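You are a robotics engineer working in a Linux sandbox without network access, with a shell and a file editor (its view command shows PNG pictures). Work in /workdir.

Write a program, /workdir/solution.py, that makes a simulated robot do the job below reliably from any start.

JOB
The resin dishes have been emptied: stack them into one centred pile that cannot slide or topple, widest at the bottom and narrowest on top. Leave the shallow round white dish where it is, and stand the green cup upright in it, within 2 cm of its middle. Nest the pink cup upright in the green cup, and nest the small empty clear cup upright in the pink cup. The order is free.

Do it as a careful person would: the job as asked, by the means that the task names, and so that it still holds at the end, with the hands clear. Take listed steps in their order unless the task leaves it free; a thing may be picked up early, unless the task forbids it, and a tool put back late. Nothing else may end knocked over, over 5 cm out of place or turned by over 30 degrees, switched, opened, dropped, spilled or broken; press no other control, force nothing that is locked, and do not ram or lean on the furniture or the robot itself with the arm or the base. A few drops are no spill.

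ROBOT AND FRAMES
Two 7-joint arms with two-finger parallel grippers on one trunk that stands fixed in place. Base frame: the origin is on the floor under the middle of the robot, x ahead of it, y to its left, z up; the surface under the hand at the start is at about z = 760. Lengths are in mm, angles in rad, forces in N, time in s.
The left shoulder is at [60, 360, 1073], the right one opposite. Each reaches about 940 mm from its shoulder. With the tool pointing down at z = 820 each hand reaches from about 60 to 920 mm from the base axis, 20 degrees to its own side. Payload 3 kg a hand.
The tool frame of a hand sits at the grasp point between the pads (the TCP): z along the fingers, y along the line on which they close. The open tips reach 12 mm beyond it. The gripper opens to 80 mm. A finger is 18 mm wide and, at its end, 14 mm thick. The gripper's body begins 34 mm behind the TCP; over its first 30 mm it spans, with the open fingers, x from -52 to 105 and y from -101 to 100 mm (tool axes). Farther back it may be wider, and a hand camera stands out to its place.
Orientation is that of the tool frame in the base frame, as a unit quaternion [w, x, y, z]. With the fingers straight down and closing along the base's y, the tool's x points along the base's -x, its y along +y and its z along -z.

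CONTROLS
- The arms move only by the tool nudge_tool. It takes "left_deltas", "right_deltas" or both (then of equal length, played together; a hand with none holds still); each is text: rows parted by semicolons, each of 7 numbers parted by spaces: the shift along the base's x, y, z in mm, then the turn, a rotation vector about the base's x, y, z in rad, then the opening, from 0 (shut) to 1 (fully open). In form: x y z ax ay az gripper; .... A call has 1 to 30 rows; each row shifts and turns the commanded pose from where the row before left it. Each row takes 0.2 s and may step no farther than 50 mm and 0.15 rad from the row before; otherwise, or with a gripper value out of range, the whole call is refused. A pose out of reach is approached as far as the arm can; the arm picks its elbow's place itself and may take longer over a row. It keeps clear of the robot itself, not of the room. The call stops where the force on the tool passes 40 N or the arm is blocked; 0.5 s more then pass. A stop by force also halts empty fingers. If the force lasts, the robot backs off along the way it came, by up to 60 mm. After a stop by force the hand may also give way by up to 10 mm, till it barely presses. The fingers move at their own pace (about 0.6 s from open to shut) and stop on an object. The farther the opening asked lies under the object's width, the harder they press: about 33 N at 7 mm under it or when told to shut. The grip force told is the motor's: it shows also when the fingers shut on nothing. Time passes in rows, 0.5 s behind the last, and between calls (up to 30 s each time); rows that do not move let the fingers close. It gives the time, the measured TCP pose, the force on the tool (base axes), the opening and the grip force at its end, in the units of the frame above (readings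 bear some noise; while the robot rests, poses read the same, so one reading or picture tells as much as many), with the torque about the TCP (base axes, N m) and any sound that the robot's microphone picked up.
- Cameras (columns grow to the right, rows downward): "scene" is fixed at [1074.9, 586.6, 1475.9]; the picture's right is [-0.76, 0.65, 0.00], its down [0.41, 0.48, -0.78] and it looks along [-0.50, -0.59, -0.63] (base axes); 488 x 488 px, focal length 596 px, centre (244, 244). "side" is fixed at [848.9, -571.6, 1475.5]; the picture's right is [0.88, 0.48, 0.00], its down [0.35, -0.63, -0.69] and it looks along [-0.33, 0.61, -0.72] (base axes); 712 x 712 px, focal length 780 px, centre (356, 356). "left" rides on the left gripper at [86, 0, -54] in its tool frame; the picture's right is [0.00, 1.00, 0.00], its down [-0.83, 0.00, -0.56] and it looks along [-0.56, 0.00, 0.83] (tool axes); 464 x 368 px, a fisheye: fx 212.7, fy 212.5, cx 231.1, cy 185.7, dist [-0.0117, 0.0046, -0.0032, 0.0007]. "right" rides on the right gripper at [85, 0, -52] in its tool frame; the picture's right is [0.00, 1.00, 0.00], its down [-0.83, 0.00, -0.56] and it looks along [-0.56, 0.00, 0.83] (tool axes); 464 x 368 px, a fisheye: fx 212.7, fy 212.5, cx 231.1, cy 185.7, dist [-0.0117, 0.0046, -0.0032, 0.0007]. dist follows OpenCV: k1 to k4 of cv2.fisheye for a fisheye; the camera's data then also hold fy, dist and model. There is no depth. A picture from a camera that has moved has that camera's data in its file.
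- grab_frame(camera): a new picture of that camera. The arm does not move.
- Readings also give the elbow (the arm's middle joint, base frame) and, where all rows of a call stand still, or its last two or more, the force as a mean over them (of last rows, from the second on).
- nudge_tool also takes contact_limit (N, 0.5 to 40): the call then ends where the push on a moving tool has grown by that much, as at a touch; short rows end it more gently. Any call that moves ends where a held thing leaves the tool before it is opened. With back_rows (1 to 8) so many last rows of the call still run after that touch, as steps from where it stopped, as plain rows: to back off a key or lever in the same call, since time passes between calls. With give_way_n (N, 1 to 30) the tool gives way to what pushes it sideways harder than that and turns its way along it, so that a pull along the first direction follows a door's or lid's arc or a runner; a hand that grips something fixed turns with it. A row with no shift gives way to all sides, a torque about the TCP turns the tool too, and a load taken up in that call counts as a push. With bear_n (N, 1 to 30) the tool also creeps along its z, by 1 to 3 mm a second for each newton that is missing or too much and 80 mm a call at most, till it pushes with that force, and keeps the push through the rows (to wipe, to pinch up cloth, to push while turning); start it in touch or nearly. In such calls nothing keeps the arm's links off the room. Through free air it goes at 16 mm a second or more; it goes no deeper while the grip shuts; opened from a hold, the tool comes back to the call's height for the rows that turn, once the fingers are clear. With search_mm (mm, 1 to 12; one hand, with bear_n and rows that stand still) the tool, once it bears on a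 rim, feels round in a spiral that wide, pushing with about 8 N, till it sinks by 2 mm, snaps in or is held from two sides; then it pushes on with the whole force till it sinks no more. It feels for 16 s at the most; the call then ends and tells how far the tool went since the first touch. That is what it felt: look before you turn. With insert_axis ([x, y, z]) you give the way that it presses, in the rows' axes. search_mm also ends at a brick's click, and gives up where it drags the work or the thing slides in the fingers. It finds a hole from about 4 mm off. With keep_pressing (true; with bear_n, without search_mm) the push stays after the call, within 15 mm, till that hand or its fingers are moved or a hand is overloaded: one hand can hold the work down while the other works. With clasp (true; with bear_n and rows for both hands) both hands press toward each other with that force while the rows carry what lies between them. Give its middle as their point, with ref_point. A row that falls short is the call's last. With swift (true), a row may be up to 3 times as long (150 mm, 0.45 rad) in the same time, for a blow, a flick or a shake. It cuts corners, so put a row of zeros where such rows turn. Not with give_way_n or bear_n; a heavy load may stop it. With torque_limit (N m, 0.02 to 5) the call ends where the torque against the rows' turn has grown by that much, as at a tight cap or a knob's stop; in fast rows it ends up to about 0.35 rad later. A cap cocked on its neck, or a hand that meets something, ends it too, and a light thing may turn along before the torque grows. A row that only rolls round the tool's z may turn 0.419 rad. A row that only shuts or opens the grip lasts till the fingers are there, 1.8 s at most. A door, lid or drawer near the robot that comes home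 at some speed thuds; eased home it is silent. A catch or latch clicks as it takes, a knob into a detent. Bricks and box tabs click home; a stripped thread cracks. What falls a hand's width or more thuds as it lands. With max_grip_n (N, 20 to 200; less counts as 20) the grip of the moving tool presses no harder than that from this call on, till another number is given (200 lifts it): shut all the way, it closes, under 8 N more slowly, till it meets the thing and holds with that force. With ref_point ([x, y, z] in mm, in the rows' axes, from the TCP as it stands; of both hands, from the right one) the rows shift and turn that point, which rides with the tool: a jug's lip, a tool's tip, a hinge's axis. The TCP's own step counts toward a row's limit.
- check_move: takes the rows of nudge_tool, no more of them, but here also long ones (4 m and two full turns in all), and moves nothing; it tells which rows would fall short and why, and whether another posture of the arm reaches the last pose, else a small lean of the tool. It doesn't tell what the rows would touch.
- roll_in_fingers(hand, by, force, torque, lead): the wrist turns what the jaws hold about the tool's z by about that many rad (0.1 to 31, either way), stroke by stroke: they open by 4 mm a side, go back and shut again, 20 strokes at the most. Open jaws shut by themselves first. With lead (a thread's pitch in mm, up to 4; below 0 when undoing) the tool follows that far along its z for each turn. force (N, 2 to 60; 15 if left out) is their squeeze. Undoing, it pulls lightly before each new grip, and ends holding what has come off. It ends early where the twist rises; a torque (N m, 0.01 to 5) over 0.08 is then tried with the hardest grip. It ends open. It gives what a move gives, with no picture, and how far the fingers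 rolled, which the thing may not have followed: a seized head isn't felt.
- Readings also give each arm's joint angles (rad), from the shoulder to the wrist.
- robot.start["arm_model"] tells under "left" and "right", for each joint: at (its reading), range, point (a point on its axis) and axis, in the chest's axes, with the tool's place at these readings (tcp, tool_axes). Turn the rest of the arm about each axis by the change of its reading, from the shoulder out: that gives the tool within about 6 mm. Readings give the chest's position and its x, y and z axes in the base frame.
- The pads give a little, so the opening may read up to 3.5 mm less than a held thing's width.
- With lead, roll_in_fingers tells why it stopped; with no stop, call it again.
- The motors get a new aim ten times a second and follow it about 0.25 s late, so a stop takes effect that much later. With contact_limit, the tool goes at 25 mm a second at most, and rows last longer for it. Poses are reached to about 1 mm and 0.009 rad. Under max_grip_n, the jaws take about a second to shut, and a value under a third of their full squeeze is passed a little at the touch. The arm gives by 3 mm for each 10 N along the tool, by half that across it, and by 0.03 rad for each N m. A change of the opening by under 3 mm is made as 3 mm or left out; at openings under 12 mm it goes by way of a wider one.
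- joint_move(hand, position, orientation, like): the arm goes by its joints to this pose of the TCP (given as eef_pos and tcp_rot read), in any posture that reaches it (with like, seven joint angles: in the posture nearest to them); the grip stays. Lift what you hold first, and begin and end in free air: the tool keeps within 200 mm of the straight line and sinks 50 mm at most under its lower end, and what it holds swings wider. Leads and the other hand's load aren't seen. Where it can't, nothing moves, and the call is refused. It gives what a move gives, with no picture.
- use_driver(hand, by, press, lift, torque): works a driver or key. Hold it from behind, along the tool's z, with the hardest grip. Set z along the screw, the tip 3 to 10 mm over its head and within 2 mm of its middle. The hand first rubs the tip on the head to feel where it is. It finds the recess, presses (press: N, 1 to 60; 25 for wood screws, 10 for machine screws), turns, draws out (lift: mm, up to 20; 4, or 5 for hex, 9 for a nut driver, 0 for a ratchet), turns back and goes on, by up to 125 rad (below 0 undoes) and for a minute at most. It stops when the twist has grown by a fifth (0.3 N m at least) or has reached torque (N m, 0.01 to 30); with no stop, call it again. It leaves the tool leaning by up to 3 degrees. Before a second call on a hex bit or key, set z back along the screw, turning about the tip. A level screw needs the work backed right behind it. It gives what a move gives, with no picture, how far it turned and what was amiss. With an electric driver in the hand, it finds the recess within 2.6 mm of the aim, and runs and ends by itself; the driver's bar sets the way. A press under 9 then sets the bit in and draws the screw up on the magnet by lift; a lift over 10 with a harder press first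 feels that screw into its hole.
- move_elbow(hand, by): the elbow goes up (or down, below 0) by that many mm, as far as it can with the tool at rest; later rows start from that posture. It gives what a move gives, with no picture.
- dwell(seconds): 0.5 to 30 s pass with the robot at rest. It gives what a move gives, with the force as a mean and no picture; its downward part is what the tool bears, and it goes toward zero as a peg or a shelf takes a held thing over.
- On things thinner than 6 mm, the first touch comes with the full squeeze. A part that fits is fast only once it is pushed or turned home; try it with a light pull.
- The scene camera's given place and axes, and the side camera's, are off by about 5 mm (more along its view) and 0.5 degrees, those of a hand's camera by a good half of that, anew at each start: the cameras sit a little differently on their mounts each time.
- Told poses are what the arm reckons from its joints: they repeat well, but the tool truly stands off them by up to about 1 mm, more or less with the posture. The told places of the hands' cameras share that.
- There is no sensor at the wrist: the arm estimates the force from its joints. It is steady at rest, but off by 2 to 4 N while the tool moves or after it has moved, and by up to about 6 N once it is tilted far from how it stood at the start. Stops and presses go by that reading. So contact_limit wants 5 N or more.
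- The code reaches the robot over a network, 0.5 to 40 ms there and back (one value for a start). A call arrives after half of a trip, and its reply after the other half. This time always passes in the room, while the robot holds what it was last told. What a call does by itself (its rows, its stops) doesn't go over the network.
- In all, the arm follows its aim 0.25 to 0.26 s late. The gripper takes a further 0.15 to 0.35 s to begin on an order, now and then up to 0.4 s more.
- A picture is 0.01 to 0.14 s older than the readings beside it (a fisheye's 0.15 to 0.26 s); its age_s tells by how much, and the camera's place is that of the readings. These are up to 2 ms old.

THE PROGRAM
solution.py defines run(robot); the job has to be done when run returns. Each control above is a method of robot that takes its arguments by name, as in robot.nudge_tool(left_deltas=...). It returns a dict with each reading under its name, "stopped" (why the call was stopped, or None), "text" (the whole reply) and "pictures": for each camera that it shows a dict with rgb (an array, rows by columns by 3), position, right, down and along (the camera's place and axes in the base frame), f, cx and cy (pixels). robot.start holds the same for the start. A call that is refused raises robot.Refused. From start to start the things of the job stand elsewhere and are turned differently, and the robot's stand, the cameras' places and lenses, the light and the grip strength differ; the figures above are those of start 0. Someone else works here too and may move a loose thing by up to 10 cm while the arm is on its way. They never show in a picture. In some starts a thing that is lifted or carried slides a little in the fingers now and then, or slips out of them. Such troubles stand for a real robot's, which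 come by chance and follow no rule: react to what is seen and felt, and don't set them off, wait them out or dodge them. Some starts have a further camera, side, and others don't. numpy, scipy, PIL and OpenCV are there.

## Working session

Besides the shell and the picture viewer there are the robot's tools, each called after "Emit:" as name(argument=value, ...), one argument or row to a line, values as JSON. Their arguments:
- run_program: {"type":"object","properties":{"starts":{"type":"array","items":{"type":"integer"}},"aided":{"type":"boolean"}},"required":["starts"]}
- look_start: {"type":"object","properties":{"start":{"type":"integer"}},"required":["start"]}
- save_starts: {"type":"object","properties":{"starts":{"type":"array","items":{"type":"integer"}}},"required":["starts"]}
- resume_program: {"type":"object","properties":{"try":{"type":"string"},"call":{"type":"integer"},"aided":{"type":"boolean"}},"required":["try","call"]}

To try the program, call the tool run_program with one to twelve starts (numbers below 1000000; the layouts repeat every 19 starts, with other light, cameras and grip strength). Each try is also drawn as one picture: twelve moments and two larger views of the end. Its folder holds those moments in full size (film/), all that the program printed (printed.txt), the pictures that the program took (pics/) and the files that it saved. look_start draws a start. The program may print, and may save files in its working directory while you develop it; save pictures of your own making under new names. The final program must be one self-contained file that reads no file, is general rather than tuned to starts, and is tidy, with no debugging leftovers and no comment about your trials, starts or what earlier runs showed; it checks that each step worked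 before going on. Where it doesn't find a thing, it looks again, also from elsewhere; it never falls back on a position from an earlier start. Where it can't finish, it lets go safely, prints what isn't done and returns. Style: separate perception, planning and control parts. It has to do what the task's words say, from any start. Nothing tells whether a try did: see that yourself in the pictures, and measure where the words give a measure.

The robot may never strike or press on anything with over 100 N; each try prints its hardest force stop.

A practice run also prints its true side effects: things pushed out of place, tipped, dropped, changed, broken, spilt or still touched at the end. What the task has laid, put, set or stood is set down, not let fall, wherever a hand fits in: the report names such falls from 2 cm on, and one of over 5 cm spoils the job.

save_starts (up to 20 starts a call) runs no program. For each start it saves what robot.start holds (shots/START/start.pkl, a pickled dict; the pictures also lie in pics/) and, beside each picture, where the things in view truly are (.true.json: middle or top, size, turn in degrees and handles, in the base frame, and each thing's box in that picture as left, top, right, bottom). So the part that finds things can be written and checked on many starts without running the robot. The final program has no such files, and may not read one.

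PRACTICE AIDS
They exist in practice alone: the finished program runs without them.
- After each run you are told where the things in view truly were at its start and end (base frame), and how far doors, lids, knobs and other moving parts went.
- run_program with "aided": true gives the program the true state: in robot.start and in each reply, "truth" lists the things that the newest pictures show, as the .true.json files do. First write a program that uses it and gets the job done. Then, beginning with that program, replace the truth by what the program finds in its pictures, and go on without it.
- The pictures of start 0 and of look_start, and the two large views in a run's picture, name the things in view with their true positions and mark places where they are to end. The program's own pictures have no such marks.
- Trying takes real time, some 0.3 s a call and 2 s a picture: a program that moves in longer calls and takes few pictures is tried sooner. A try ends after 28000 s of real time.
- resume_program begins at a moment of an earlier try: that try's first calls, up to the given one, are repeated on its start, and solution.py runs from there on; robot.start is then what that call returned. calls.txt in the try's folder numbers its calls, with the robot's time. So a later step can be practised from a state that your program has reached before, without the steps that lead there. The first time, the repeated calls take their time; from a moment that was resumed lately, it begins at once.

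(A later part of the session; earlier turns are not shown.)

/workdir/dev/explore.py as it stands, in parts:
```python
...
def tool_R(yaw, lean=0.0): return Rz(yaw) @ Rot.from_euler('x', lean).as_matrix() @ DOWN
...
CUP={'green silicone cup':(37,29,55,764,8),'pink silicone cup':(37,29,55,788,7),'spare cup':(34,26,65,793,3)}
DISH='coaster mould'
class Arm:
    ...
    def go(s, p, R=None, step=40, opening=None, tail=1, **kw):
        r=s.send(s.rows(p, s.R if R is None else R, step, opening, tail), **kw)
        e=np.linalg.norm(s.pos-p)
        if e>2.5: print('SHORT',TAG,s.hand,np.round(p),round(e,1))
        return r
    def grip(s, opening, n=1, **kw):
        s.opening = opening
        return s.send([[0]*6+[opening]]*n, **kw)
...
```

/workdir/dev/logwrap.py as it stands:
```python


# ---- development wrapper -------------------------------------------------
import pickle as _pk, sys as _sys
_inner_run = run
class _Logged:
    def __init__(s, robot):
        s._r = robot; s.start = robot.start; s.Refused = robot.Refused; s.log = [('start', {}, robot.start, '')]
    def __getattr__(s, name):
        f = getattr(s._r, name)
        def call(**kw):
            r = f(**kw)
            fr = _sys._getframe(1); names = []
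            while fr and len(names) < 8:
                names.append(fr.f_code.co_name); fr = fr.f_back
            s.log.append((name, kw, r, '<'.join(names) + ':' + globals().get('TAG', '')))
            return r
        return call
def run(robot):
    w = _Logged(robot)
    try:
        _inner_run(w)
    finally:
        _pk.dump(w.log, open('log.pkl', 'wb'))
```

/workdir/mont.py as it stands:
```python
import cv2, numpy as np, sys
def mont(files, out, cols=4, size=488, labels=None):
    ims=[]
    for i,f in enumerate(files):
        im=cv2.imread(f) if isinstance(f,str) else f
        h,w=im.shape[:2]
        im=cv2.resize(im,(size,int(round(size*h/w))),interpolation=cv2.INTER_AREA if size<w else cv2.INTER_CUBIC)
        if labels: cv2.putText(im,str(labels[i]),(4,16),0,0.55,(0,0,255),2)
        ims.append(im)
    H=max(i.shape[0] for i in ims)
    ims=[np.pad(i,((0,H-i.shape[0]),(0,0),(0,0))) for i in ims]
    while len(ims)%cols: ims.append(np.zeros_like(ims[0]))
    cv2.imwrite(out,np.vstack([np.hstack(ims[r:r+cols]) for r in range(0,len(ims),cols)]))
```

Emit:
run_program(
  starts=[1,2,3,4],
  aided=true,
)

```text
start 1: the program ran to its end; ended at 75 s after 73 calls; force stops 0; side effects: none; picture: runs/004_start1/film.png
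truly, at the start (base frame, mm): green silicone cup middle [694.0, -395.0, 788.0], turned 63.0 degrees; coaster mould middle [560.0, -175.0, 768.0], turned 91.0 degrees; pink silicone cup middle [528.0, 31.0, 788.0], turned -144.0 degrees; spare cup middle [556.0, 335.0, 793.0], turned 135.0 degrees; resin l letter middle [819.0, 27.0, 766.0], turned -90.0 degrees; letter mould middle [845.0, 100.0, 765.0], turned -90.0 degrees; letter mould left edge middle [843.0, 166.0, 765.0], turned to 0.0 degrees (shut 0.0, open 80.0); kitchen scale tare button middle [759.0, 315.0, 779.0], slid to -0.0 (shut 0.0, open 2.0); letter mould right edge middle [844.0, 32.0, 765.0], turned to 0.0 degrees (shut 0.0, open 80.0); art brush middle [745.0, -590.0, 765.0], turned -88.0 degrees; charm mould left edge middle [845.0, -68.0, 762.0], turned to 0.0 degrees (shut 0.0, open 80.0)
truly, at the end (base frame, mm): green silicone cup middle [558.0, -169.0, 792.0], turned 89.0 degrees; coaster mould middle [559.0, -173.0, 768.0], turned 91.0 degrees; pink silicone cup middle [559.0, -169.0, 815.0], turned -167.0 degrees; spare cup middle [558.0, -169.0, 828.0], turned 59.0 degrees; charm mould middle [845.0, -130.0, 764.0], turned -90.0 degrees; charm mould right edge middle [845.0, -193.0, 762.0], turned to -0.0 degrees (shut 0.0, open 80.0); charm mould left edge middle [845.0, -68.0, 762.0], turned to 0.0 degrees (shut 0.0, open 80.0); silver key clip middle [555.0, -711.0, 762.0], turned -90.0 degrees; resin l letter middle [819.0, 27.0, 766.0], turned -90.0 degrees; white resin blank middle [873.0, -168.0, 765.0], turned -90.0 degrees; round flag charm middle [872.0, -88.0, 765.0], turned -90.0 degrees; letter mould right edge middle [844.0, 32.0, 765.0], turned to 0.0 degrees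 (shut 0.0, open 80.0); brass key clip middle [545.0, -756.0, 762.0], turned -90.0 degrees; block mould middle [880.0, -285.0, 773.0], turned -86.0 degrees; art brush middle [745.0, -590.0, 765.0], turned -88.0 degrees; sanding block middle [700.0, -735.0, 775.0], turned 0.0 degrees
truly, parts that move: letter mould left edge turns from 0 (shut) to 80 (open) degrees: 0 at the start, 0 to 0 on the way, 0 at the end; kitchen scale tare button slides from 0 (shut) to 2 (open) mm: -0 at the start, -0 to -0 on the way, -0 at the end; letter mould right edge turns from 0 (shut) to 80 (open) degrees: 0 at the start, 0 to 0 on the way, 0 at the end; charm mould left edge turns from 0 (shut) to 80 (open) degrees: 0 at the start, 0 to 0 on the way, 0 at the end; charm mould right edge turns from 0 (shut) to 80 (open) degrees: -0 at the start, -0 to -0 on the way, -0 at the end; timer dial turns from 0 (shut) to 355 (open) degrees: 0 at the start, 0 to 0 on the way, 0 at the end
green silicone cup attempt 0 right -1 yaw -0.06 relay False cost 0.0
  inhand green silicone cup|shut 14.8 [ 0.7 30.6 21.3] tilt 1 w 3.5 [761.0, 818.0]
  inhand green silicone cup|lift 16.6 [ 0.5 30.5 22.3] tilt 1 w 3.5 [847.0, 904.0]
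  inhand green silicone cup|aim 19.1 [-0.4 30.1 22.1] tilt 1 w 3.5 [846.0, 903.0]
  inhand green silicone cup|over 20.8 [ 0.3 30.5 22. ] tilt 1 w 3.5 [790.0, 848.0]
  inhand green silicone cup|down 23.3 [-0.2 30.4 21.4] tilt 1 w 3.5 [764.0, 821.0]
  after [([559.0, -173.0, 768.0], 0), ([558.0, -171.0, 792.0], 0)]
pink silicone cup attempt 0 right 1 yaw 0.7 relay False cost 0.0
  inhand pink silicone cup|shut 35.1 [  1.7 -31.2  23.9] tilt 1 w 3.1 [761.0, 817.0]
  inhand pink silicone cup|lift 36.8 [  0.8 -31.2  24.3] tilt 1 w 2.7 [846.0, 902.0]
  inhand pink silicone cup|aim 38.9 [  1.2 -30.6  24. ] tilt 1 w 2.7 [845.0, 901.0]
  inhand pink silicone cup|over 40.5 [  1.3 -31.3  24. ] tilt 1 w 2.7 [831.0, 888.0]
  inhand pink silicone cup|down 43.3 [  1.6 -30.4  24.1] tilt 0 w 3.1 [789.0, 845.0]
  after [([559.0, -173.0, 768.0], 0), ([558.0, -169.0, 792.0], 0), ([558.0, -170.0, 816.0], 1)]
spare cup attempt 0 left -1 yaw -0.05 relay False cost 0.8
  inhand spare cup|shut 58.4 [ 0.2 29.  33.1] tilt 0 w 4.7 [760.0, 826.0]
  inhand spare cup|lift 60.4 [-0.  28.1 33.5] tilt 0 w 4.7 [864.0, 930.0]
  inhand spare cup|aim 64.7 [-0.  28.3 33.1] tilt 0 w 4.7 [864.0, 930.0]
  inhand spare cup|over 66.0 [ 0.3 27.7 33.6] tilt 0 w 4.7 [856.0, 922.0]
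  inhand spare cup|down 69.4 [ 0.5 28.8 33.5] tilt 1 w 4.7 [795.0, 862.0]
  after [([559.0, -173.0, 768.0], 0), ([558.0, -169.0, 792.0], 0), ([559.0, -169.0, 815.0], 0), ([558.0, -169.0, 828.0], 2)]

start 2: the program ran to its end; ended at 113 s after 108 calls; force stops 2, the hardest at 40 N; side effects: none; picture: runs/004_start2/film.png
truly, at the start (base frame, mm): green silicone cup middle [566.0, -157.0, 788.0], turned -43.0 degrees; coaster mould middle [606.0, -322.0, 768.0], turned -146.0 degrees; pink silicone cup middle [692.0, -23.0, 788.0], turned -23.0 degrees; spare cup middle [685.0, 224.0, 793.0], turned -101.0 degrees
truly, at the end (base frame, mm): green silicone cup middle [606.0, -323.0, 792.0], turned -60.0 degrees; coaster mould middle [606.0, -316.0, 768.0], turned -146.0 degrees; pink silicone cup middle [606.0, -323.0, 816.0], turned -8.0 degrees; spare cup middle [606.0, -323.0, 828.0], turned -151.0 degrees; stir stick middle [634.0, 632.0, 761.0], turned -94.0 degrees; timer dial middle [565.0, 740.0, 808.0], turned to 0.0 degrees (shut 0.0, open 355.0); stir stick middle [666.0, 640.0, 761.0], turned -89.0 degrees; kitchen timer middle [565.0, 740.0, 777.0], turned -90.0 degrees; stir stick middle [698.0, 632.0, 761.0], turned -92.0 degrees; charm mould right edge middle [895.0, -193.0, 762.0], turned to -0.0 degrees (shut 0.0, open 80.0); block mould middle [930.0, -285.0, 773.0], turned -86.0 degrees; art brush middle [795.0, -590.0, 765.0], turned -88.0 degrees; stir stick middle [730.0, 640.0, 761.0], turned -87.0 degrees; rough glitter coaster middle [868.0, -555.0, 764.0], turned -90.0 degrees; charm mould middle [895.0, -130.0, 764.0], turned -90.0 degrees; white resin blank middle [923.0, -168.0, 765.0],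 turned -90.0 degrees
truly, parts that move: kitchen scale tare button slides from 0 (shut) to 2 (open) mm: -0 at the start, -0 to -0 on the way, -0 at the end; letter mould left edge turns from 0 (shut) to 80 (open) degrees: 0 at the start, 0 to 0 on the way, 0 at the end; letter mould right edge turns from 0 (shut) to 80 (open) degrees: 0 at the start, 0 to 0 on the way, 0 at the end; charm mould right edge turns from 0 (shut) to 80 (open) degrees: -0 at the start, -0 to -0 on the way, -0 at the end; charm mould left edge turns from 0 (shut) to 80 (open) degrees: 0 at the start, 0 to 0 on the way, 0 at the end; timer dial turns from 0 (shut) to 355 (open) degrees: 0 at the start, 0 to 0 on the way, 0 at the end; silver key clip gate turns from 0 (shut) to 30 (open) degrees: -0 at the start, -0 to -0 on the way, -0 at the end
hut 36.7 [-0.9 30.7 25.9] tilt 0 w 3.2 [760.0, 817.0]
STOP pink silicone cup|shut 38.3 stopped in row 6 (right hand): the held thing left the tool; the commanded pose is now the measured one
  inhand pink silicone cup|lift 38.3 [  1.2  17.4 101.7] tilt 12 w 0.0 [757.0, 829.0]
LOST  allow a turn about the tool's z of: [2.094, -4.363]
chest position: [0.0, -0.0, 1073.2]
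chest axes: [[1.0, 0.0, -0.0001], [0.0, 1.0, 0.0], [0.0001, 0.0, 1.0]]
stops so far: 2, the hardest at 40 N
stopped in row 6 (right hand): the held thing left the tool; the commanded pose is now the measured one
MOVED pink silicone cup|lost pink silicone cup [691.0, -27.0, 793.0] [693.0, -21.0, 788.0] 0
{'name': 'pink silicone cup', 'centre': [693.0, -21.0, 788.0], 'size': [76.0, 74.0, 55.0], 'yaw': -22.0, 'tilt': 0, 'foot_top_z': [760.0, 815.0]}
pink silicone cup attempt 1 right -1 yaw -0.11 relay False cost 0.6
  inhand pink silicone cup|shut 47.3 [ 0.  31.2 22.4] tilt 1 w 3.7 [761.0, 818.0]
  inhand pink silicone cup|lift 49.1 [ 0.9 30.6 22.2] tilt 1 w 3.5 [848.0, 905.0]
  inhand pink silicone cup|aim 51.9 [-0.  31.  22.2] tilt 1 w 3.5 [846.0, 904.0]
  inhand pink silicone cup|over 53.4 [ 0.3 31.3 22.5] tilt 1 w 3.5 [833.0, 891.0]
  inhand pink silicone cup|down 56.3 [ 0.  31.2 22.5] tilt 1 w 4.1 [789.0, 846.0]
  after [([606.0, -316.0, 768.0], 0), ([605.0, -323.0, 792.0], 0), ([606.0, -323.0, 816.0], 1)]
spare cup attempt 0 left -1 yaw -0.21 relay True cost 0.0
  inhand spare cup|shut 72.0 [ 0.4 28.3 33.3] tilt 0 w 4.6 [760.0, 826.0]
  inhand spare cup|lift 74.0 [-0.6 28.1 33.4] tilt 0 w 4.6 [864.0, 930.0]
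  inhand spare cup|aim 76.6 [-0.2 28.3 33.3] tilt 0 w 4.6 [864.0, 930.0]
  inhand spare cup|over 78.6 [ 0.1 27.9 33.6] tilt 0 w 4.6 [773.0, 838.0]
  inhand spare cup|down 80.7 [ 0.1 28.8 33.2] tilt 1 w 4.6 [761.0, 827.0]
  after [([606.0, -316.0, 768.0], 0), ([605.0, -323.0, 792.0], 0), ([606.0, -323.0, 816.0], 1), ([605.0, 1.0, 793.0], 0)]
spare cup attempt 1 right -1 yaw 0.59 relay False cost 0.0
  inhand spare cup|shut 97.6 [ 0.2 27.6 32.6] tilt 0 w 3.5 [760.0, 825.0]
  inhand spare cup|lift 99.6 [-0.1 28.  33.1] tilt 0 w 3.5 [864.0, 930.0]
  inhand spare cup|aim 102.5 [-0.4 28.5 37.7] tilt 0 w 3.5 [860.0, 926.0]
  inhand spare cup|over 104.1 [-0.  28.3 37.8] tilt 0 w 3.5 [852.0, 918.0]
  inhand spare cup|down 107.4 [ 0.1 28.3 37.7] tilt 0 w 3.5 [796.0, 861.0]
  after [([606.0, -316.0, 768.0], 0), ([606.0, -323.0, 792.0], 0), ([606.0, -323.0, 816.0], 1), ([606.0, -323.0, 828.0], 0)]

start 3: the program ran to its end; ended at 76 s after 73 calls; force stops 1, the hardest at 40 N; side effects: none; picture: runs/004_start3/film.png
truly, at the start (base frame, mm): green silicone cup middle [645.0, -314.0, 788.0], turned 178.0 degrees; coaster mould middle [679.0, -74.0, 768.0], turned 4.0 degrees; pink silicone cup middle [563.0, 20.0, 788.0], turned 179.0 degrees; spare cup middle [716.0, 244.0, 793.0], turned -146.0 degrees; resin l letter middle [869.0, 26.0, 766.0], turned -90.0 degrees; letter mould left edge middle [893.0, 166.0, 765.0], turned to 0.0 degrees (shut 0.0, open 80.0); letter mould middle [895.0, 100.0, 765.0], turned -90.0 degrees
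truly, at the end (base frame, mm): green silicone cup middle [678.0, -74.0, 792.0], turned -165.0 degrees; coaster mould middle [679.0, -73.0, 768.0], turned 4.0 degrees; pink silicone cup middle [678.0, -75.0, 816.0], turned 171.0 degrees; spare cup middle [678.0, -74.0, 828.0], turned 131.0 degrees; resin l letter middle [869.0, 26.0, 766.0], turned -90.0 degrees; charm mould left edge middle [895.0, -68.0, 762.0], turned to 0.0 degrees (shut 0.0, open 80.0); charm mould middle [895.0, -130.0, 764.0], turned -90.0 degrees; letter mould right edge middle [894.0, 32.0, 765.0], turned to 0.0 degrees (shut 0.0, open 80.0); round flag charm middle [922.0, -88.0, 765.0], turned -90.0 degrees; charm mould right edge middle [895.0, -193.0, 762.0], turned to -0.0 degrees (shut 0.0, open 80.0); letter mould middle [895.0, 100.0, 765.0], turned -90.0 degrees; white resin blank middle [923.0, -168.0, 765.0], turned -90.0 degrees; letter mould left edge middle [893.0, 166.0, 765.0], turned to 0.0 degrees (shut 0.0, open 80.0); silver key clip middle [605.0, -711.0, 762.0], turned -90.0 degrees; block mould middle [930.0, -285.0, 773.0], turned -86.0 degrees; brass key clip middle [595.0, -756.0, 762.0], turned -90.0 degrees
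truly, parts that move: letter mould left edge turns from 0 (shut) to 80 (open) degrees: 0 at the start, 0 to 0 on the way, 0 at the end; letter mould right edge turns from 0 (shut) to 80 (open) degrees: 0 at the start, 0 to 0 on the way, 0 at the end; kitchen scale tare button slides from 0 (shut) to 2 (open) mm: -0 at the start, -0 to -0 on the way, -0 at the end; charm mould right edge turns from 0 (shut) to 80 (open) degrees: -0 at the start, -0 to -0 on the way, -0 at the end; charm mould left edge turns from 0 (shut) to 80 (open) degrees: 0 at the start, 0 to 0 on the way, 0 at the end; timer dial turns from 0 (shut) to 355 (open) degrees: 0 at the start, 0 to 0 on the way, 0 at the end
green silicone cup attempt 0 right -1 yaw 0.08 relay False cost 0.0
  inhand green silicone cup|shut 14.4 [-0.7 30.8 23.8] tilt 0 w 3.9 [761.0, 817.0]
  inhand green silicone cup|lift 16.2 [-1.1 30.2 23.4] tilt 1 w 2.8 [844.0, 902.0]
  inhand green silicone cup|aim 18.9 [-0.8 30.3 22.7] tilt 2 w 2.8 [844.0, 901.0]
  inhand green silicone cup|over 20.7 [-0.6 29.9 23.4] tilt 1 w 2.8 [788.0, 846.0]
STOP green silicone cup|over 23.3 stopped in row 4 (right hand): the force on the tool passed its limit at 40 N (the readings are from after the stop); the commanded pose is now the measured one
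  inhand green silicone cup|down 23.3 [ 0.1 30.3 21.2] tilt 2 w 3.1 [765.0, 824.0]
  after [([679.0, -73.0, 768.0], 0), ([679.0, -75.0, 792.0], 0)]
pink silicone cup attempt 0 right 1 yaw 0.65 relay False cost 0.0
  inhand pink silicone cup|shut 35.0 [ -0.5 -31.2  23.1] tilt 1 w 3.9 [761.0, 818.0]
  inhand pink silicone cup|lift 36.8 [  0.1 -31.5  23. ] tilt 1 w 3.1 [847.0, 904.0]
  inhand pink silicone cup|aim 39.0 [ -0.  -31.1  22.7] tilt 1 w 3.1 [845.0, 903.0]
  inhand pink silicone cup|over 40.5 [  0.  -30.5  23.1] tilt 1 w 3.1 [833.0, 890.0]
  inhand pink silicone cup|down 43.4 [ -0.4 -31.4  23.1] tilt 1 w 3.6 [790.0, 847.0]
  after [([679.0, -73.0, 768.0], 0), ([678.0, -74.0, 792.0], 0), ([678.0, -75.0, 816.0], 1)]
spare cup attempt 0 left -1 yaw -0.18 relay False cost 1.0
  inhand spare cup|shut 60.5 [ 0.1 28.1 33.1] tilt 0 w 4.2 [760.0, 826.0]
  inhand spare cup|lift 62.5 [-0.8 28.1 33.3] tilt 1 w 4.2 [863.0, 930.0]
  inhand spare cup|aim 65.6 [-0.8 27.8 32.5] tilt 0 w 4.2 [864.0, 930.0]
  inhand spare cup|over 67.2 [-0.6 28.6 33. ] tilt 1 w 4.2 [856.0, 922.0]
  inhand spare cup|down 70.5 [ 0.  28.4 33.3] tilt 1 w 4.2 [795.0, 861.0]
  after [([679.0, -73.0, 768.0], 0), ([678.0, -74.0, 792.0], 0), ([678.0, -75.0, 816.0], 1), ([678.0, -74.0, 828.0], 1)]

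start 4: the program ran to its end; ended at 82 s after 75 calls; force stops 1, the hardest at 40 N; side effects: none; picture: runs/004_start4/film.png
truly, at the start (base frame, mm): green silicone cup middle [570.0, -95.0, 788.0], turned -86.0 degrees; coaster mould middle [631.0, -240.0, 768.0], turned 74.0 degrees; pink silicone cup middle [593.0, 281.0, 788.0], turned -174.0 degrees; spare cup middle [545.0, 111.0, 793.0], turned -115.0 degrees
truly, at the end (base frame, mm): green silicone cup middle [629.0, -246.0, 792.0], turned -117.0 degrees; coaster mould middle [632.0, -245.0, 768.0], turned 74.0 degrees; pink silicone cup middle [629.0, -246.0, 816.0], turned -118.0 degrees; spare cup middle [629.0, -246.0, 828.0], turned -149.0 degrees; charm mould right edge middle [895.0, -143.0, 762.0], turned to -0.0 degrees (shut 0.0, open 80.0); block mould middle [930.0, -235.0, 773.0], turned -86.0 degrees; stir stick middle [634.0, 682.0, 761.0], turned -94.0 degrees; charm mould middle [895.0, -80.0, 764.0], turned -90.0 degrees; white resin blank middle [923.0, -118.0, 765.0], turned -90.0 degrees; art brush middle [795.0, -540.0, 765.0], turned -88.0 degrees; rough glitter coaster middle [868.0, -505.0, 764.0], turned -90.0 degrees; charm mould left edge middle [895.0, -18.0, 762.0], turned to 0.0 degrees (shut 0.0, open 80.0); round flag charm middle [922.0, -38.0, 765.0], turned -90.0 degrees; stir stick middle [730.0, 690.0, 761.0], turned -87.0 degrees; kitchen scale tare button middle [809.0, 365.0, 779.0], slid to -0.0 (shut 0.0, open 2.0); unglazed key tag middle [950.0, -450.0, 762.0], turned -90.0 degrees
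truly, parts that move: letter mould left edge turns from 0 (shut) to 80 (open) degrees: 0 at the start, 0 to 0 on the way, 0 at the end; letter mould right edge turns from 0 (shut) to 80 (open) degrees: 0 at the start, 0 to 0 on the way, 0 at the end; charm mould left edge turns from 0 (shut) to 80 (open) degrees: 0 at the start, 0 to 0 on the way, 0 at the end; kitchen scale tare button slides from 0 (shut) to 2 (open) mm: -0 at the start, -0 to -0 on the way, -0 at the end; charm mould right edge turns from 0 (shut) to 80 (open) degrees: -0 at the start, -0 to -0 on the way, -0 at the end; timer dial turns from 0 (shut) to 355 (open) degrees: 0 at the start, 0 to 0 on the way, 0 at the end
green silicone cup attempt 0 right 1 yaw 0.68 relay False cost 0.2
STOP green silicone cup|at 14.0 stopped in row 1 (right hand): the force on the tool passed its limit at 40 N (the readings are from after the stop); the commanded pose is now the measured one
  inhand green silicone cup|shut 14.0 [ -1.8 -31.6  22. ] tilt 1 w 2.6 [761.0, 818.0]
  inhand green silicone cup|lift 15.8 [ -2.  -31.   22.6] tilt 1 w 2.6 [847.0, 904.0]
  inhand green silicone cup|aim 17.9 [ -1.5 -31.2  22.5] tilt 1 w 2.6 [846.0, 903.0]
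  inhand green silicone cup|over 19.6 [ -1.7 -30.9  21.6] tilt 1 w 2.6 [790.0, 847.0]
MOVED green silicone cup|down coaster mould [631.0, -240.0, 768.0] [632.0, -245.0, 768.0] 0
  inhand green silicone cup|down 22.1 [ -1.4 -30.5  20.4] tilt 1 w 2.6 [765.0, 822.0]
  after [([632.0, -245.0, 768.0], 0), ([630.0, -246.0, 792.0], 0)]
pink silicone cup attempt 0 left 1 yaw -0.15 relay False cost 2.7
  inhand pink silicone cup|shut 36.8 [  0.4 -31.   22.9] tilt 0 w 3.7 [762.0, 817.0]
  inhand pink silicone cup|lift 38.5 [  0.6 -30.9  23.5] tilt 2 w 3.2 [846.0, 903.0]
  inhand pink silicone cup|aim 42.8 [  0.7 -30.6  22.9] tilt 1 w 3.2 [846.0, 903.0]
  inhand pink silicone cup|over 44.3 [  0.7 -30.7  22.9] tilt 1 w 3.2 [831.0, 889.0]
  inhand pink silicone cup|down 47.1 [  0.3 -30.6  23. ] tilt 1 w 3.9 [790.0, 847.0]
SHORT pink silicone cup|down left [ 672. -204.  930.] 29.7
  after [([632.0, -245.0, 768.0], 0), ([629.0, -246.0, 792.0], 0), ([629.0, -246.0, 816.0], 1)]
SHORT pink silicone cup|after left [ 647. -206.  960.] 22.6
spare cup attempt 0 right -1 yaw 0.77 relay False cost 0.0
  inhand spare cup|shut 66.6 [-0.8 28.4 32.6] tilt 0 w 4.1 [760.0, 826.0]
  inhand spare cup|lift 68.6 [-0.6 29.3 32.8] tilt 0 w 4.1 [865.0, 931.0]
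  inhand spare cup|aim 71.9 [-0.6 28.1 33.1] tilt 0 w 4.1 [863.0, 929.0]
  inhand spare cup|over 73.2 [-0.6 29.  32.6] tilt 0 w 4.1 [856.0, 922.0]
  inhand spare cup|down 76.5 [-0.  29.4 33.2] tilt 1 w 4.1 [795.0, 862.0]
  after [([632.0, -245.0, 768.0], 0), ([629.0, -246.0, 792.0], 0), ([629.0, -246.0, 816.0], 1), ([629.0, -246.0, 828.0], 1)]
```

```bash
cd /workdir; cat > dev/showlog.py <<'E'
import pickle,sys,numpy as np
log=pickle.load(open(sys.argv[1]+'/log.pkl','rb'))
a,b=int(sys.argv[2]),int(sys.argv[3])
N={'green silicone cup':'G','pink silicone cup':'P','spare cup':'C','coaster mould':'D'}
show=sys.argv[4] if len(sys.argv)>4 else 'GPCD'
for i,(name,kw,r,tag) in enumerate(log):
    if not a<=i<=b: continue
    tr=' '.join(f"{N[t['name']]}{[int(x) for x in t['centre']]}t{t['tilt']}" for t in r.get('truth',[]) if t['name'] in N and N[t['name']] in show)
    if name=='nudge_tool':
        h='left' if 'left_deltas' in kw else 'right'
        print(i,h[0],r['time'],r[h+'_eef_pos'],'F',r[h+'_ft_force'],'w',r[h+'_grip_width'],r[h+'_grip_force'],(r['stopped'] or '')[14:70],tr)
    elif name=='grab_frame': print(i,'  pic',kw['camera'],tag.split(':')[-1] or tag[:60],tr)
E
python3 dev/showlog.py runs/004_start2 4 40 GPD; echo; python3 dev/showlog.py runs/004_start3 9 24 GD; head -3 runs/004_start2/printed.txt | cut -c1-200
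```

```text
4   pic right survey G[566, -157, 788]t0 D[606, -322, 768]t0 P[692, -23, 788]t0
5 l 4.8 [659.5, 220.1, 1020.1] F [-0.1, -0.3, 1.0] w 80.0 0.0  G[566, -157, 788]t0 D[606, -322, 768]t0 P[692, -23, 788]t0
6 l 7.2 [480.6, 480.5, 1020.3] F [-0.1, 0.5, 0.7] w 80.0 0.0  G[566, -157, 788]t0 D[606, -322, 768]t0 P[692, -23, 788]t0
7 r 8.7 [634.2, -167.3, 910.7] F [-0.5, -1.0, -1.3] w 43.9 0.0  G[566, -157, 788]t0 D[606, -322, 768]t0 P[692, -23, 788]t0
8   pic right green silicone cup|look G[566, -157, 788]t0 D[606, -322, 768]t0 P[692, -23, 788]t0
9 r 10.1 [581.3, -194.6, 851.0] F [0.8, 0.2, -0.5] w 43.9 0.0  G[566, -157, 788]t0 D[606, -322, 768]t0 P[692, -23, 788]t0
10   pic right green silicone cup|hover G[566, -157, 788]t0 D[606, -322, 768]t0 P[692, -23, 788]t0
11 r 11.6 [578.4, -188.1, 806.9] F [1.4, -0.6, 0.8] w 43.9 0.0  G[566, -157, 788]t0 D[606, -322, 768]t0 P[692, -23, 788]t0
12   pic right green silicone cup|at G[566, -157, 788]t0 D[606, -322, 768]t0 P[692, -23, 788]t0
13 r 14.8 [578.5, -187.6, 806.4] F [0.2, -0.5, -0.3] w 3.5 18.5  1 (right hand): the force on the tool passed its limit  G[566, -156, 790]t1 D[606, -322, 768]t0 P[692, -23, 788]t0
14   pic right green silicone cup|shut G[566, -156, 790]t1 D[606, -322, 768]t0 P[692, -23, 788]t0
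15 r 17.3 [579.2, -189.1, 893.3] F [0.1, -0.1, -1.8] w 3.5 18.0  G[566, -158, 876]t1 D[606, -322, 768]t0 P[692, -23, 788]t0
16   pic right green silicone cup|lift G[566, -158, 876]t1 D[606, -322, 768]t0 P[692, -23, 788]t0
17 r 19.5 [668.0, -352.5, 891.8] F [-0.2, 0.2, 0.5] w 3.5 17.9  G[665, -319, 875]t2 D[606, -322, 768]t0 P[692, -23, 788]t0
18   pic right green silicone cup|aim G[665, -319, 875]t2 D[606, -322, 768]t0 P[692, -23, 788]t0
19 r 21.2 [609.0, -355.6, 836.1] F [-0.2, -0.5, 0.0] w 3.5 18.0  G[606, -322, 819]t1 D[606, -322, 768]t0 P[692, -23, 788]t0
20   pic right green silicone cup|over G[606, -322, 819]t1 D[606, -322, 768]t0 P[692, -23, 788]t0
21 r 22.2 [609.1, -356.7, 835.7] F [-0.3, -0.6, -1.2] w 3.5 17.6  G[606, -323, 819]t1 D[606, -322, 768]t0 P[692, -23, 788]t0
22 r 24.2 [608.9, -355.5, 809.8] F [0.4, -1.2, -0.6] w 3.5 18.0  5 (right hand): the force on the tool passed its limit  G[607, -322, 794]t2 D[606, -316, 768]t0 P[692, -23, 788]t0
23   pic right green silicone cup|down G[607, -322, 794]t2 D[606, -316, 768]t0 P[692, -23, 788]t0
24 r 25.5 [608.8, -355.6, 809.9] F [0.3, -1.3, -0.3] w 28.3 0.0  G[606, -322, 792]t0 D[606, -316, 768]t0 P[692, -23, 788]t0
25 r 26.9 [608.6, -363.0, 859.1] F [0.9, 0.7, -0.2] w 28.3 0.1  G[606, -322, 792]t0 D[606, -316, 768]t0 P[692, -23, 788]t0
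26 r 28.4 [666.9, -317.5, 930.3] F [-0.1, -1.1, -0.2] w 28.3 0.0  G[606, -322, 792]t0 D[606, -316, 768]t0 P[692, -23, 788]t0
27   pic right green silicone cup|after G[606, -322, 792]t0 D[606, -316, 768]t0 P[692, -23, 788]t0
28 r 30.9 [754.4, -51.9, 909.6] F [0.8, 0.6, -0.6] w 44.4 0.2  G[606, -322, 792]t0 D[606, -316, 768]t0 P[692, -23, 788]t0
29   pic right pink silicone cup|look G[606, -322, 792]t0 D[606, -316, 768]t0 P[692, -23, 788]t0
30 r 32.2 [695.5, -63.9, 853.2] F [1.3, 0.3, -0.6] w 44.4 0.2  G[606, -322, 792]t0 D[606, -316, 768]t0 P[692, -23, 788]t0
31   pic right pink silicone cup|hover G[606, -322, 792]t0 D[606, -316, 768]t0 P[692, -23, 788]t0
32 r 33.8 [694.8, -57.4, 808.1] F [0.0, -0.4, 0.0] w 44.4 0.0  G[606, -322, 792]t0 D[606, -316, 768]t0 P[692, -23, 788]t0
33   pic right pink silicone cup|at G[606, -322, 792]t0 D[606, -316, 768]t0 P[692, -23, 788]t0
34 r 36.7 [695.2, -57.3, 808.8] F [0.6, -1.1, 2.1] w 3.2 16.9  G[606, -322, 792]t0 D[606, -316, 768]t0 P[693, -23, 788]t0
35   pic right pink silicone cup|shut G[606, -322, 792]t0 D[606, -316, 768]t0 P[693, -23, 788]t0
36 r 38.3 [695.3, -57.4, 891.5] F [-0.6, 0.5, -0.1] w 0.0 23.2  6 (right hand): the held thing left the tool; the comma G[606, -322, 792]t0 D[606, -316, 768]t0 P[692, -27, 793]t13
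37   pic right pink silicone cup|lift G[606, -322, 792]t0 D[606, -316, 768]t0 P[691, -27, 793]t12
39   pic right pink silicone cup|lost G[606, -322, 792]t0 D[606, -316, 768]t0 P[693, -21, 788]t0
40 r 41.5 [748.8, -61.8, 910.3] F [-0.6, -1.5, -0.2] w 43.7 0.0  G[606, -322, 792]t0 D[606, -316, 768]t0 P[693, -21, 788]t0

9 r 10.0 [648.5, -354.8, 851.0] F [-0.3, 1.2, -0.3] w 44.0 0.1  G[645, -314, 788]t0 D[679, -74, 768]t0
10   pic right green silicone cup|hover G[645, -314, 788]t0 D[679, -74, 768]t0
11 r 11.5 [648.1, -347.6, 807.6] F [-1.6, 0.5, -1.3] w 44.0 0.0  G[645, -314, 788]t0 D[679, -74, 768]t0
12   pic right green silicone cup|at G[645, -314, 788]t0 D[679, -74, 768]t0
13 r 14.4 [647.9, -347.9, 808.1] F [1.4, 0.7, 1.2] w 3.9 15.7  G[646, -314, 789]t1 D[679, -74, 768]t0
14   pic right green silicone cup|shut G[646, -314, 789]t0 D[679, -74, 768]t0
15 r 16.2 [647.6, -347.3, 891.7] F [1.2, 1.4, -0.3] w 2.8 18.8  G[646, -314, 873]t1 D[679, -74, 768]t0
16   pic right green silicone cup|lift G[646, -314, 873]t1 D[679, -74, 768]t0
17 r 18.9 [747.1, -80.5, 891.3] F [0.9, -0.3, -0.1] w 2.8 18.5  G[734, -50, 873]t2 D[679, -74, 768]t0
18   pic right green silicone cup|aim G[734, -50, 873]t2 D[679, -74, 768]t0
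19 r 20.7 [694.3, -105.2, 835.8] F [0.0, 1.2, 0.4] w 2.8 19.0  G[681, -75, 817]t1 D[679, -74, 768]t0
20   pic right green silicone cup|over G[681, -75, 817]t1 D[679, -74, 768]t0
21 r 21.6 [691.7, -104.4, 835.5] F [0.7, -0.1, 0.6] w 2.8 18.0  G[678, -74, 817]t1 D[679, -74, 768]t0
22 r 23.3 [692.1, -103.9, 811.7] F [0.9, 0.4, 0.1] w 3.1 19.0  4 (right hand): the force on the tool passed its limit  G[678, -74, 795]t2 D[679, -73, 768]t0
23   pic right green silicone cup|down G[678, -74, 795]t2 D[679, -73, 768]t0
24 r 24.6 [692.6, -104.7, 812.0] F [-0.7, 1.9, -0.1] w 28.0 0.1  G[679, -75, 792]t0 D[679, -73, 768]t0
green silicone cup attempt 0 right -1 yaw 0.38 relay False cost 0.0
STOP green silicone cup|at 14.8 stopped in row 1 (right hand): the force on the tool passed its limit at 40 N (the readings are from after the stop); the commanded pose is now the measured one
  inhand green silicone cup|shut 14.8 [ 0.1 31.2 21.2] tilt 1 w 3.5 [761.0, 818.0]
```

```bash
cd /workdir; python3 - <<'E'
s=open('dev/logwrap.py').read()
s=s.replace("""    try:
        _inner_run(w)
    finally:
""","""    out = _sys.stdout; _sys.stdout = open('out.txt', 'w')
    try:
        _inner_run(w)
    finally:
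        _sys.stdout.close(); _sys.stdout = out
""")
open('dev/logwrap.py','w').write(s)
E
sed '/^def run/,$d' dev/explore.py > dev/armlib.py
cat dev/armlib.py > solution.py; cat >> solution.py <<'E'
def run(robot):
    global TAG
    st={'last':robot.start}
    T={t['name']:np.array(t['centre']) for t in robot.start['truth']}
    Rr=Arm(robot,'right',st); L=Arm(robot,'left',st)
    def snap(cam,tag):
        global TAG
        TAG=tag; robot.grab_frame(camera=cam)
    d=T[DISH]
    L.go([480,480,1020],tool_R(0))
    for arm,n,op,depth in ((Rr,'green silicone cup',0.0,8),(Rr,'pink silicone cup',66/80,7),(L,'spare cup',0.0,3)):
        Rt,Rb,H,seat,_=CUP[n]; c=T[n]; R=tool_R(0)
        if arm is L: Rr.go([480,-480,1020],tool_R(0))
        p=np.array([c[0],c[1],760+H-depth])
        arm.go(p+[0,0,70],R,opening=1.0); arm.go(p+[0,0,25],R); arm.go(p,R,step=8); snap(arm.hand,'at')
        arm.grip(op,1,max_grip_n=20); snap(arm.hand,'shut')
        arm.grip(op,2)
        arm.go(p+[0,0,100],R,step=20); snap(arm.hand,'lift'); snap('side','lift')
        arm.grip(op,2); arm.grip(op,2)
        q=np.array([d[0],d[1],seat+H-depth])
        arm.go(np.r_[q[:2],p[2]+100],R,step=30); arm.go(q+[0,0,12],R,step=15); snap(arm.hand,'over')
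        arm.go(q+[0,0,4],R); arm.go(q+[0,0,1],R); arm.go(q+[0,0,-2],R); snap(arm.hand,'down')
        arm.grip(1.0,2); arm.go(q+[0,0,70],R,step=12); snap(arm.hand,'after')
E
cat dev/logwrap.py >> solution.py
```

```text
(no output)
```

Emit:
run_program(
  starts=[3],
  aided=true,
)

```text
start 3: the program ran to its end; ended at 72 s after 68 calls; force stops 0; side effects: none; picture: runs/005_start3/film.png
truly, at the start (base frame, mm): green silicone cup middle [645.0, -314.0, 788.0], turned 178.0 degrees; coaster mould middle [679.0, -74.0, 768.0], turned 4.0 degrees; pink silicone cup middle [563.0, 20.0, 788.0], turned 179.0 degrees; spare cup middle [716.0, 244.0, 793.0], turned -146.0 degrees; resin l letter middle [869.0, 26.0, 766.0], turned -90.0 degrees; letter mould left edge middle [893.0, 166.0, 765.0], turned to 0.0 degrees (shut 0.0, open 80.0); letter mould middle [895.0, 100.0, 765.0], turned -90.0 degrees
truly, at the end (base frame, mm): green silicone cup middle [679.0, -75.0, 792.0], turned 179.0 degrees; coaster mould middle [679.0, -74.0, 768.0], turned 4.0 degrees; pink silicone cup middle [679.0, -75.0, 816.0], turned 179.0 degrees; spare cup middle [679.0, -75.0, 828.0], turned -147.0 degrees; resin l letter middle [869.0, 26.0, 766.0], turned -90.0 degrees; charm mould left edge middle [895.0, -68.0, 762.0], turned to 0.0 degrees (shut 0.0, open 80.0); charm mould middle [895.0, -130.0, 764.0], turned -90.0 degrees; letter mould right edge middle [894.0, 32.0, 765.0], turned to 0.0 degrees (shut 0.0, open 80.0); round flag charm middle [922.0, -88.0, 765.0], turned -90.0 degrees; charm mould right edge middle [895.0, -193.0, 762.0], turned to -0.0 degrees (shut 0.0, open 80.0); white resin blank middle [923.0, -168.0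, 765.0], turned -90.0 degrees; letter mould middle [895.0, 100.0, 765.0], turned -90.0 degrees; letter mould left edge middle [893.0, 166.0, 765.0], turned to 0.0 degrees (shut 0.0, open 80.0); block mould middle [930.0, -285.0, 773.0], turned -86.0 degrees; silver key clip middle [605.0, -711.0, 762.0], turned -90.0 degrees; brass key clip middle [595.0, -756.0, 762.0], turned -90.0 degrees
truly, parts that move: letter mould left edge turns from 0 (shut) to 80 (open) degrees: 0 at the start, 0 to 0 on the way, 0 at the end; timer dial turns from 0 (shut) to 355 (open) degrees: 0 at the start, 0 to 0 on the way, 0 at the end; charm mould right edge turns from 0 (shut) to 80 (open) degrees: -0 at the start, -0 to -0 on the way, -0 at the end; charm mould left edge turns from 0 (shut) to 80 (open) degrees: 0 at the start, 0 to 0 on the way, 0 at the end; letter mould right edge turns from 0 (shut) to 80 (open) degrees: 0 at the start, 0 to 0 on the way, 0 at the end; kitchen scale tare button slides from 0 (shut) to 2 (open) mm: -0 at the start, -0 to -0 on the way, -0 at the end
```

```bash
cd /workdir; python3 dev/showlog.py runs/005_start3 4 22 GD | grep -v pic; python3 dev/showlog.py runs/005_start3 25 44 P| grep -v pic; python3 dev/showlog.py runs/005_start3 48 68 C| grep -v pic; python3 -c "
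from mont import mont
import pickle
log=pickle.load(open('runs/005_start3/log.pkl','rb'))
ims=[r['pictures'][kw['camera']]['rgb'][...,::-1].copy() for n,kw,r,t in log if n=='grab_frame' and kw['camera']!='side' and t.split(':')[-1] in ('at','lift','over')]
mont([i[60:330,90:380] for i in ims],'v/a.png',3,400)
"
```

```text
4 r 7.5 [644.8, -313.2, 807.4] F [-0.7, -1.3, 1.8] w 80.1 0.0  G[645, -314, 788]t0 D[679, -74, 768]t0
6 r 10.6 [644.9, -313.1, 808.2] F [-1.9, -0.9, 5.8] w 53.2 17.5  G[645, -314, 788]t0 D[679, -74, 768]t0
8 r 11.5 [644.9, -313.1, 808.2] F [-0.5, -0.9, 4.4] w 53.2 17.3  G[645, -314, 788]t0 D[679, -74, 768]t0
9 r 13.2 [644.7, -314.6, 906.2] F [-1.1, 0.9, -2.1] w 53.2 17.4  G[645, -315, 886]t0 D[679, -74, 768]t0
12 r 14.2 [644.6, -314.6, 905.8] F [-1.1, 0.8, -2.2] w 53.2 17.2  G[645, -315, 885]t0 D[679, -74, 768]t0
13 r 15.1 [644.6, -314.6, 905.9] F [-1.1, 0.8, -2.2] w 53.2 17.2  G[645, -315, 885]t0 D[679, -74, 768]t0
14 r 17.7 [678.9, -74.3, 906.9] F [-0.3, -0.1, -0.2] w 53.2 16.8  G[679, -75, 886]t0 D[679, -74, 768]t0
15 r 19.6 [679.0, -73.8, 823.0] F [-0.3, 0.7, -0.2] w 53.2 17.0  G[679, -74, 802]t0 D[679, -74, 768]t0
17 r 20.5 [679.1, -73.7, 815.1] F [-0.4, 0.5, 0.8] w 53.2 17.0  G[680, -74, 795]t0 D[679, -74, 768]t0
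18 r 21.4 [678.5, -74.4, 812.1] F [-0.3, 1.8, 2.1] w 53.2 16.8  G[679, -75, 792]t0 D[679, -74, 768]t0
19 r 22.4 [678.7, -73.8, 812.4] F [-2.8, -2.5, 7.6] w 53.2 17.8  G[679, -74, 792]t0 D[679, -74, 768]t0
21 r 24.1 [678.7, -74.1, 812.3] F [0.6, -2.3, 1.4] w 80.1 0.0  G[679, -75, 792]t0 D[679, -74, 768]t0
22 r 26.1 [679.9, -74.1, 877.0] F [0.3, 0.0, -0.6] w 80.1 0.1  G[679, -75, 792]t0 D[679, -74, 768]t0
25 r 28.7 [563.3, 20.3, 832.6] F [-0.1, 0.0, -0.1] w 80.1 0.1  P[563, 20, 788]t0
26 r 30.2 [563.0, 19.6, 808.1] F [-0.7, -0.3, -0.1] w 80.1 0.1  P[563, 20, 788]t0
28 r 32.1 [562.7, 19.2, 808.6] F [0.3, 0.3, 1.6] w 66.1 2.5  1 (right hand): the held thing left the tool; the comma P[562, 19, 788]t0
30 r 33.1 [562.7, 19.3, 808.6] F [0.1, 0.2, 1.4] w 66.1 2.9  P[562, 19, 788]t0
31 r 34.8 [562.6, 19.5, 907.7] F [-1.1, 1.5, -0.3] w 66.1 2.8  P[562, 19, 887]t1
34 r 35.8 [562.6, 19.5, 907.6] F [-1.2, 1.4, -0.4] w 66.1 2.3  P[562, 19, 887]t1
35 r 36.7 [562.6, 19.5, 907.6] F [-1.1, 1.4, -0.4] w 65.8 2.4  P[562, 19, 887]t1
36 r 38.4 [680.1, -74.1, 908.2] F [1.8, -0.4, 0.1] w 65.8 2.6  P[680, -75, 887]t0
37 r 40.1 [679.0, -73.6, 847.9] F [0.3, 0.4, 0.8] w 65.8 2.5  P[679, -74, 827]t0
39 r 41.1 [678.6, -74.6, 840.8] F [0.4, 0.0, 0.5] w 66.1 2.7  P[678, -75, 820]t1
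40 r 42.0 [679.5, -73.1, 836.7] F [1.5, -0.9, -1.0] w 66.1 2.7  P[679, -74, 816]t0
41 r 42.9 [678.2, -74.6, 834.2] F [-0.2, 0.3, 0.8] w 65.8 3.2  P[678, -75, 814]t1
43 r 44.1 [678.2, -74.5, 834.3] F [-0.2, 0.4, 0.9] w 79.8 0.2  P[678, -75, 814]t1
44 r 46.0 [678.9, -73.7, 905.6] F [-0.2, 0.8, -1.7] w 79.8 0.0  P[678, -75, 816]t1
48 l 53.1 [715.5, 244.1, 847.1] F [0.2, 0.2, -0.7] w 80.1 0.0  C[716, 244, 793]t0
49 l 54.6 [716.3, 243.6, 821.3] F [0.2, 0.0, -0.2] w 80.1 0.0  C[716, 244, 793]t0
51 l 56.6 [716.4, 243.7, 821.4] F [0.2, 0.0, -0.3] w 65.8 17.4  C[716, 244, 793]t0
53 l 57.5 [716.4, 243.7, 821.4] F [0.1, 0.0, -0.2] w 65.8 17.5  C[716, 244, 793]t0
54 l 59.5 [715.5, 244.7, 923.0] F [-1.2, 0.6, -0.4] w 65.8 18.0  C[715, 245, 894]t0
57 l 60.4 [715.5, 244.8, 922.7] F [-1.3, 0.6, -0.6] w 65.8 18.0  C[715, 245, 894]t0
58 l 61.4 [715.5, 244.8, 922.8] F [-1.4, 0.6, -0.6] w 65.8 17.6  C[715, 245, 894]t0
59 l 64.4 [678.9, -74.7, 921.4] F [-0.9, 0.3, -0.6] w 65.8 17.9  C[679, -75, 892]t0
60 l 65.9 [679.4, -73.6, 867.4] F [-0.8, 0.7, -0.4] w 65.8 18.3  C[679, -74, 838]t0
62 l 66.9 [678.8, -74.1, 858.2] F [0.1, 0.3, -0.9] w 65.8 17.9  C[679, -74, 829]t0
63 l 67.8 [679.2, -74.1, 856.5] F [-0.3, -0.1, 0.0] w 66.1 18.4  C[679, -74, 828]t0
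64 l 68.7 [679.6, -74.1, 855.8] F [-1.1, -0.3, 4.3] w 66.1 18.7  C[679, -74, 827]t0
66 l 70.3 [679.6, -74.0, 855.7] F [-0.4, -0.4, -0.4] w 80.1 0.0  C[679, -75, 828]t0
67 l 72.2 [678.7, -73.7, 922.3] F [0.0, -0.1, -0.1] w 80.1 0.1  C[679, -75, 828]t0
```

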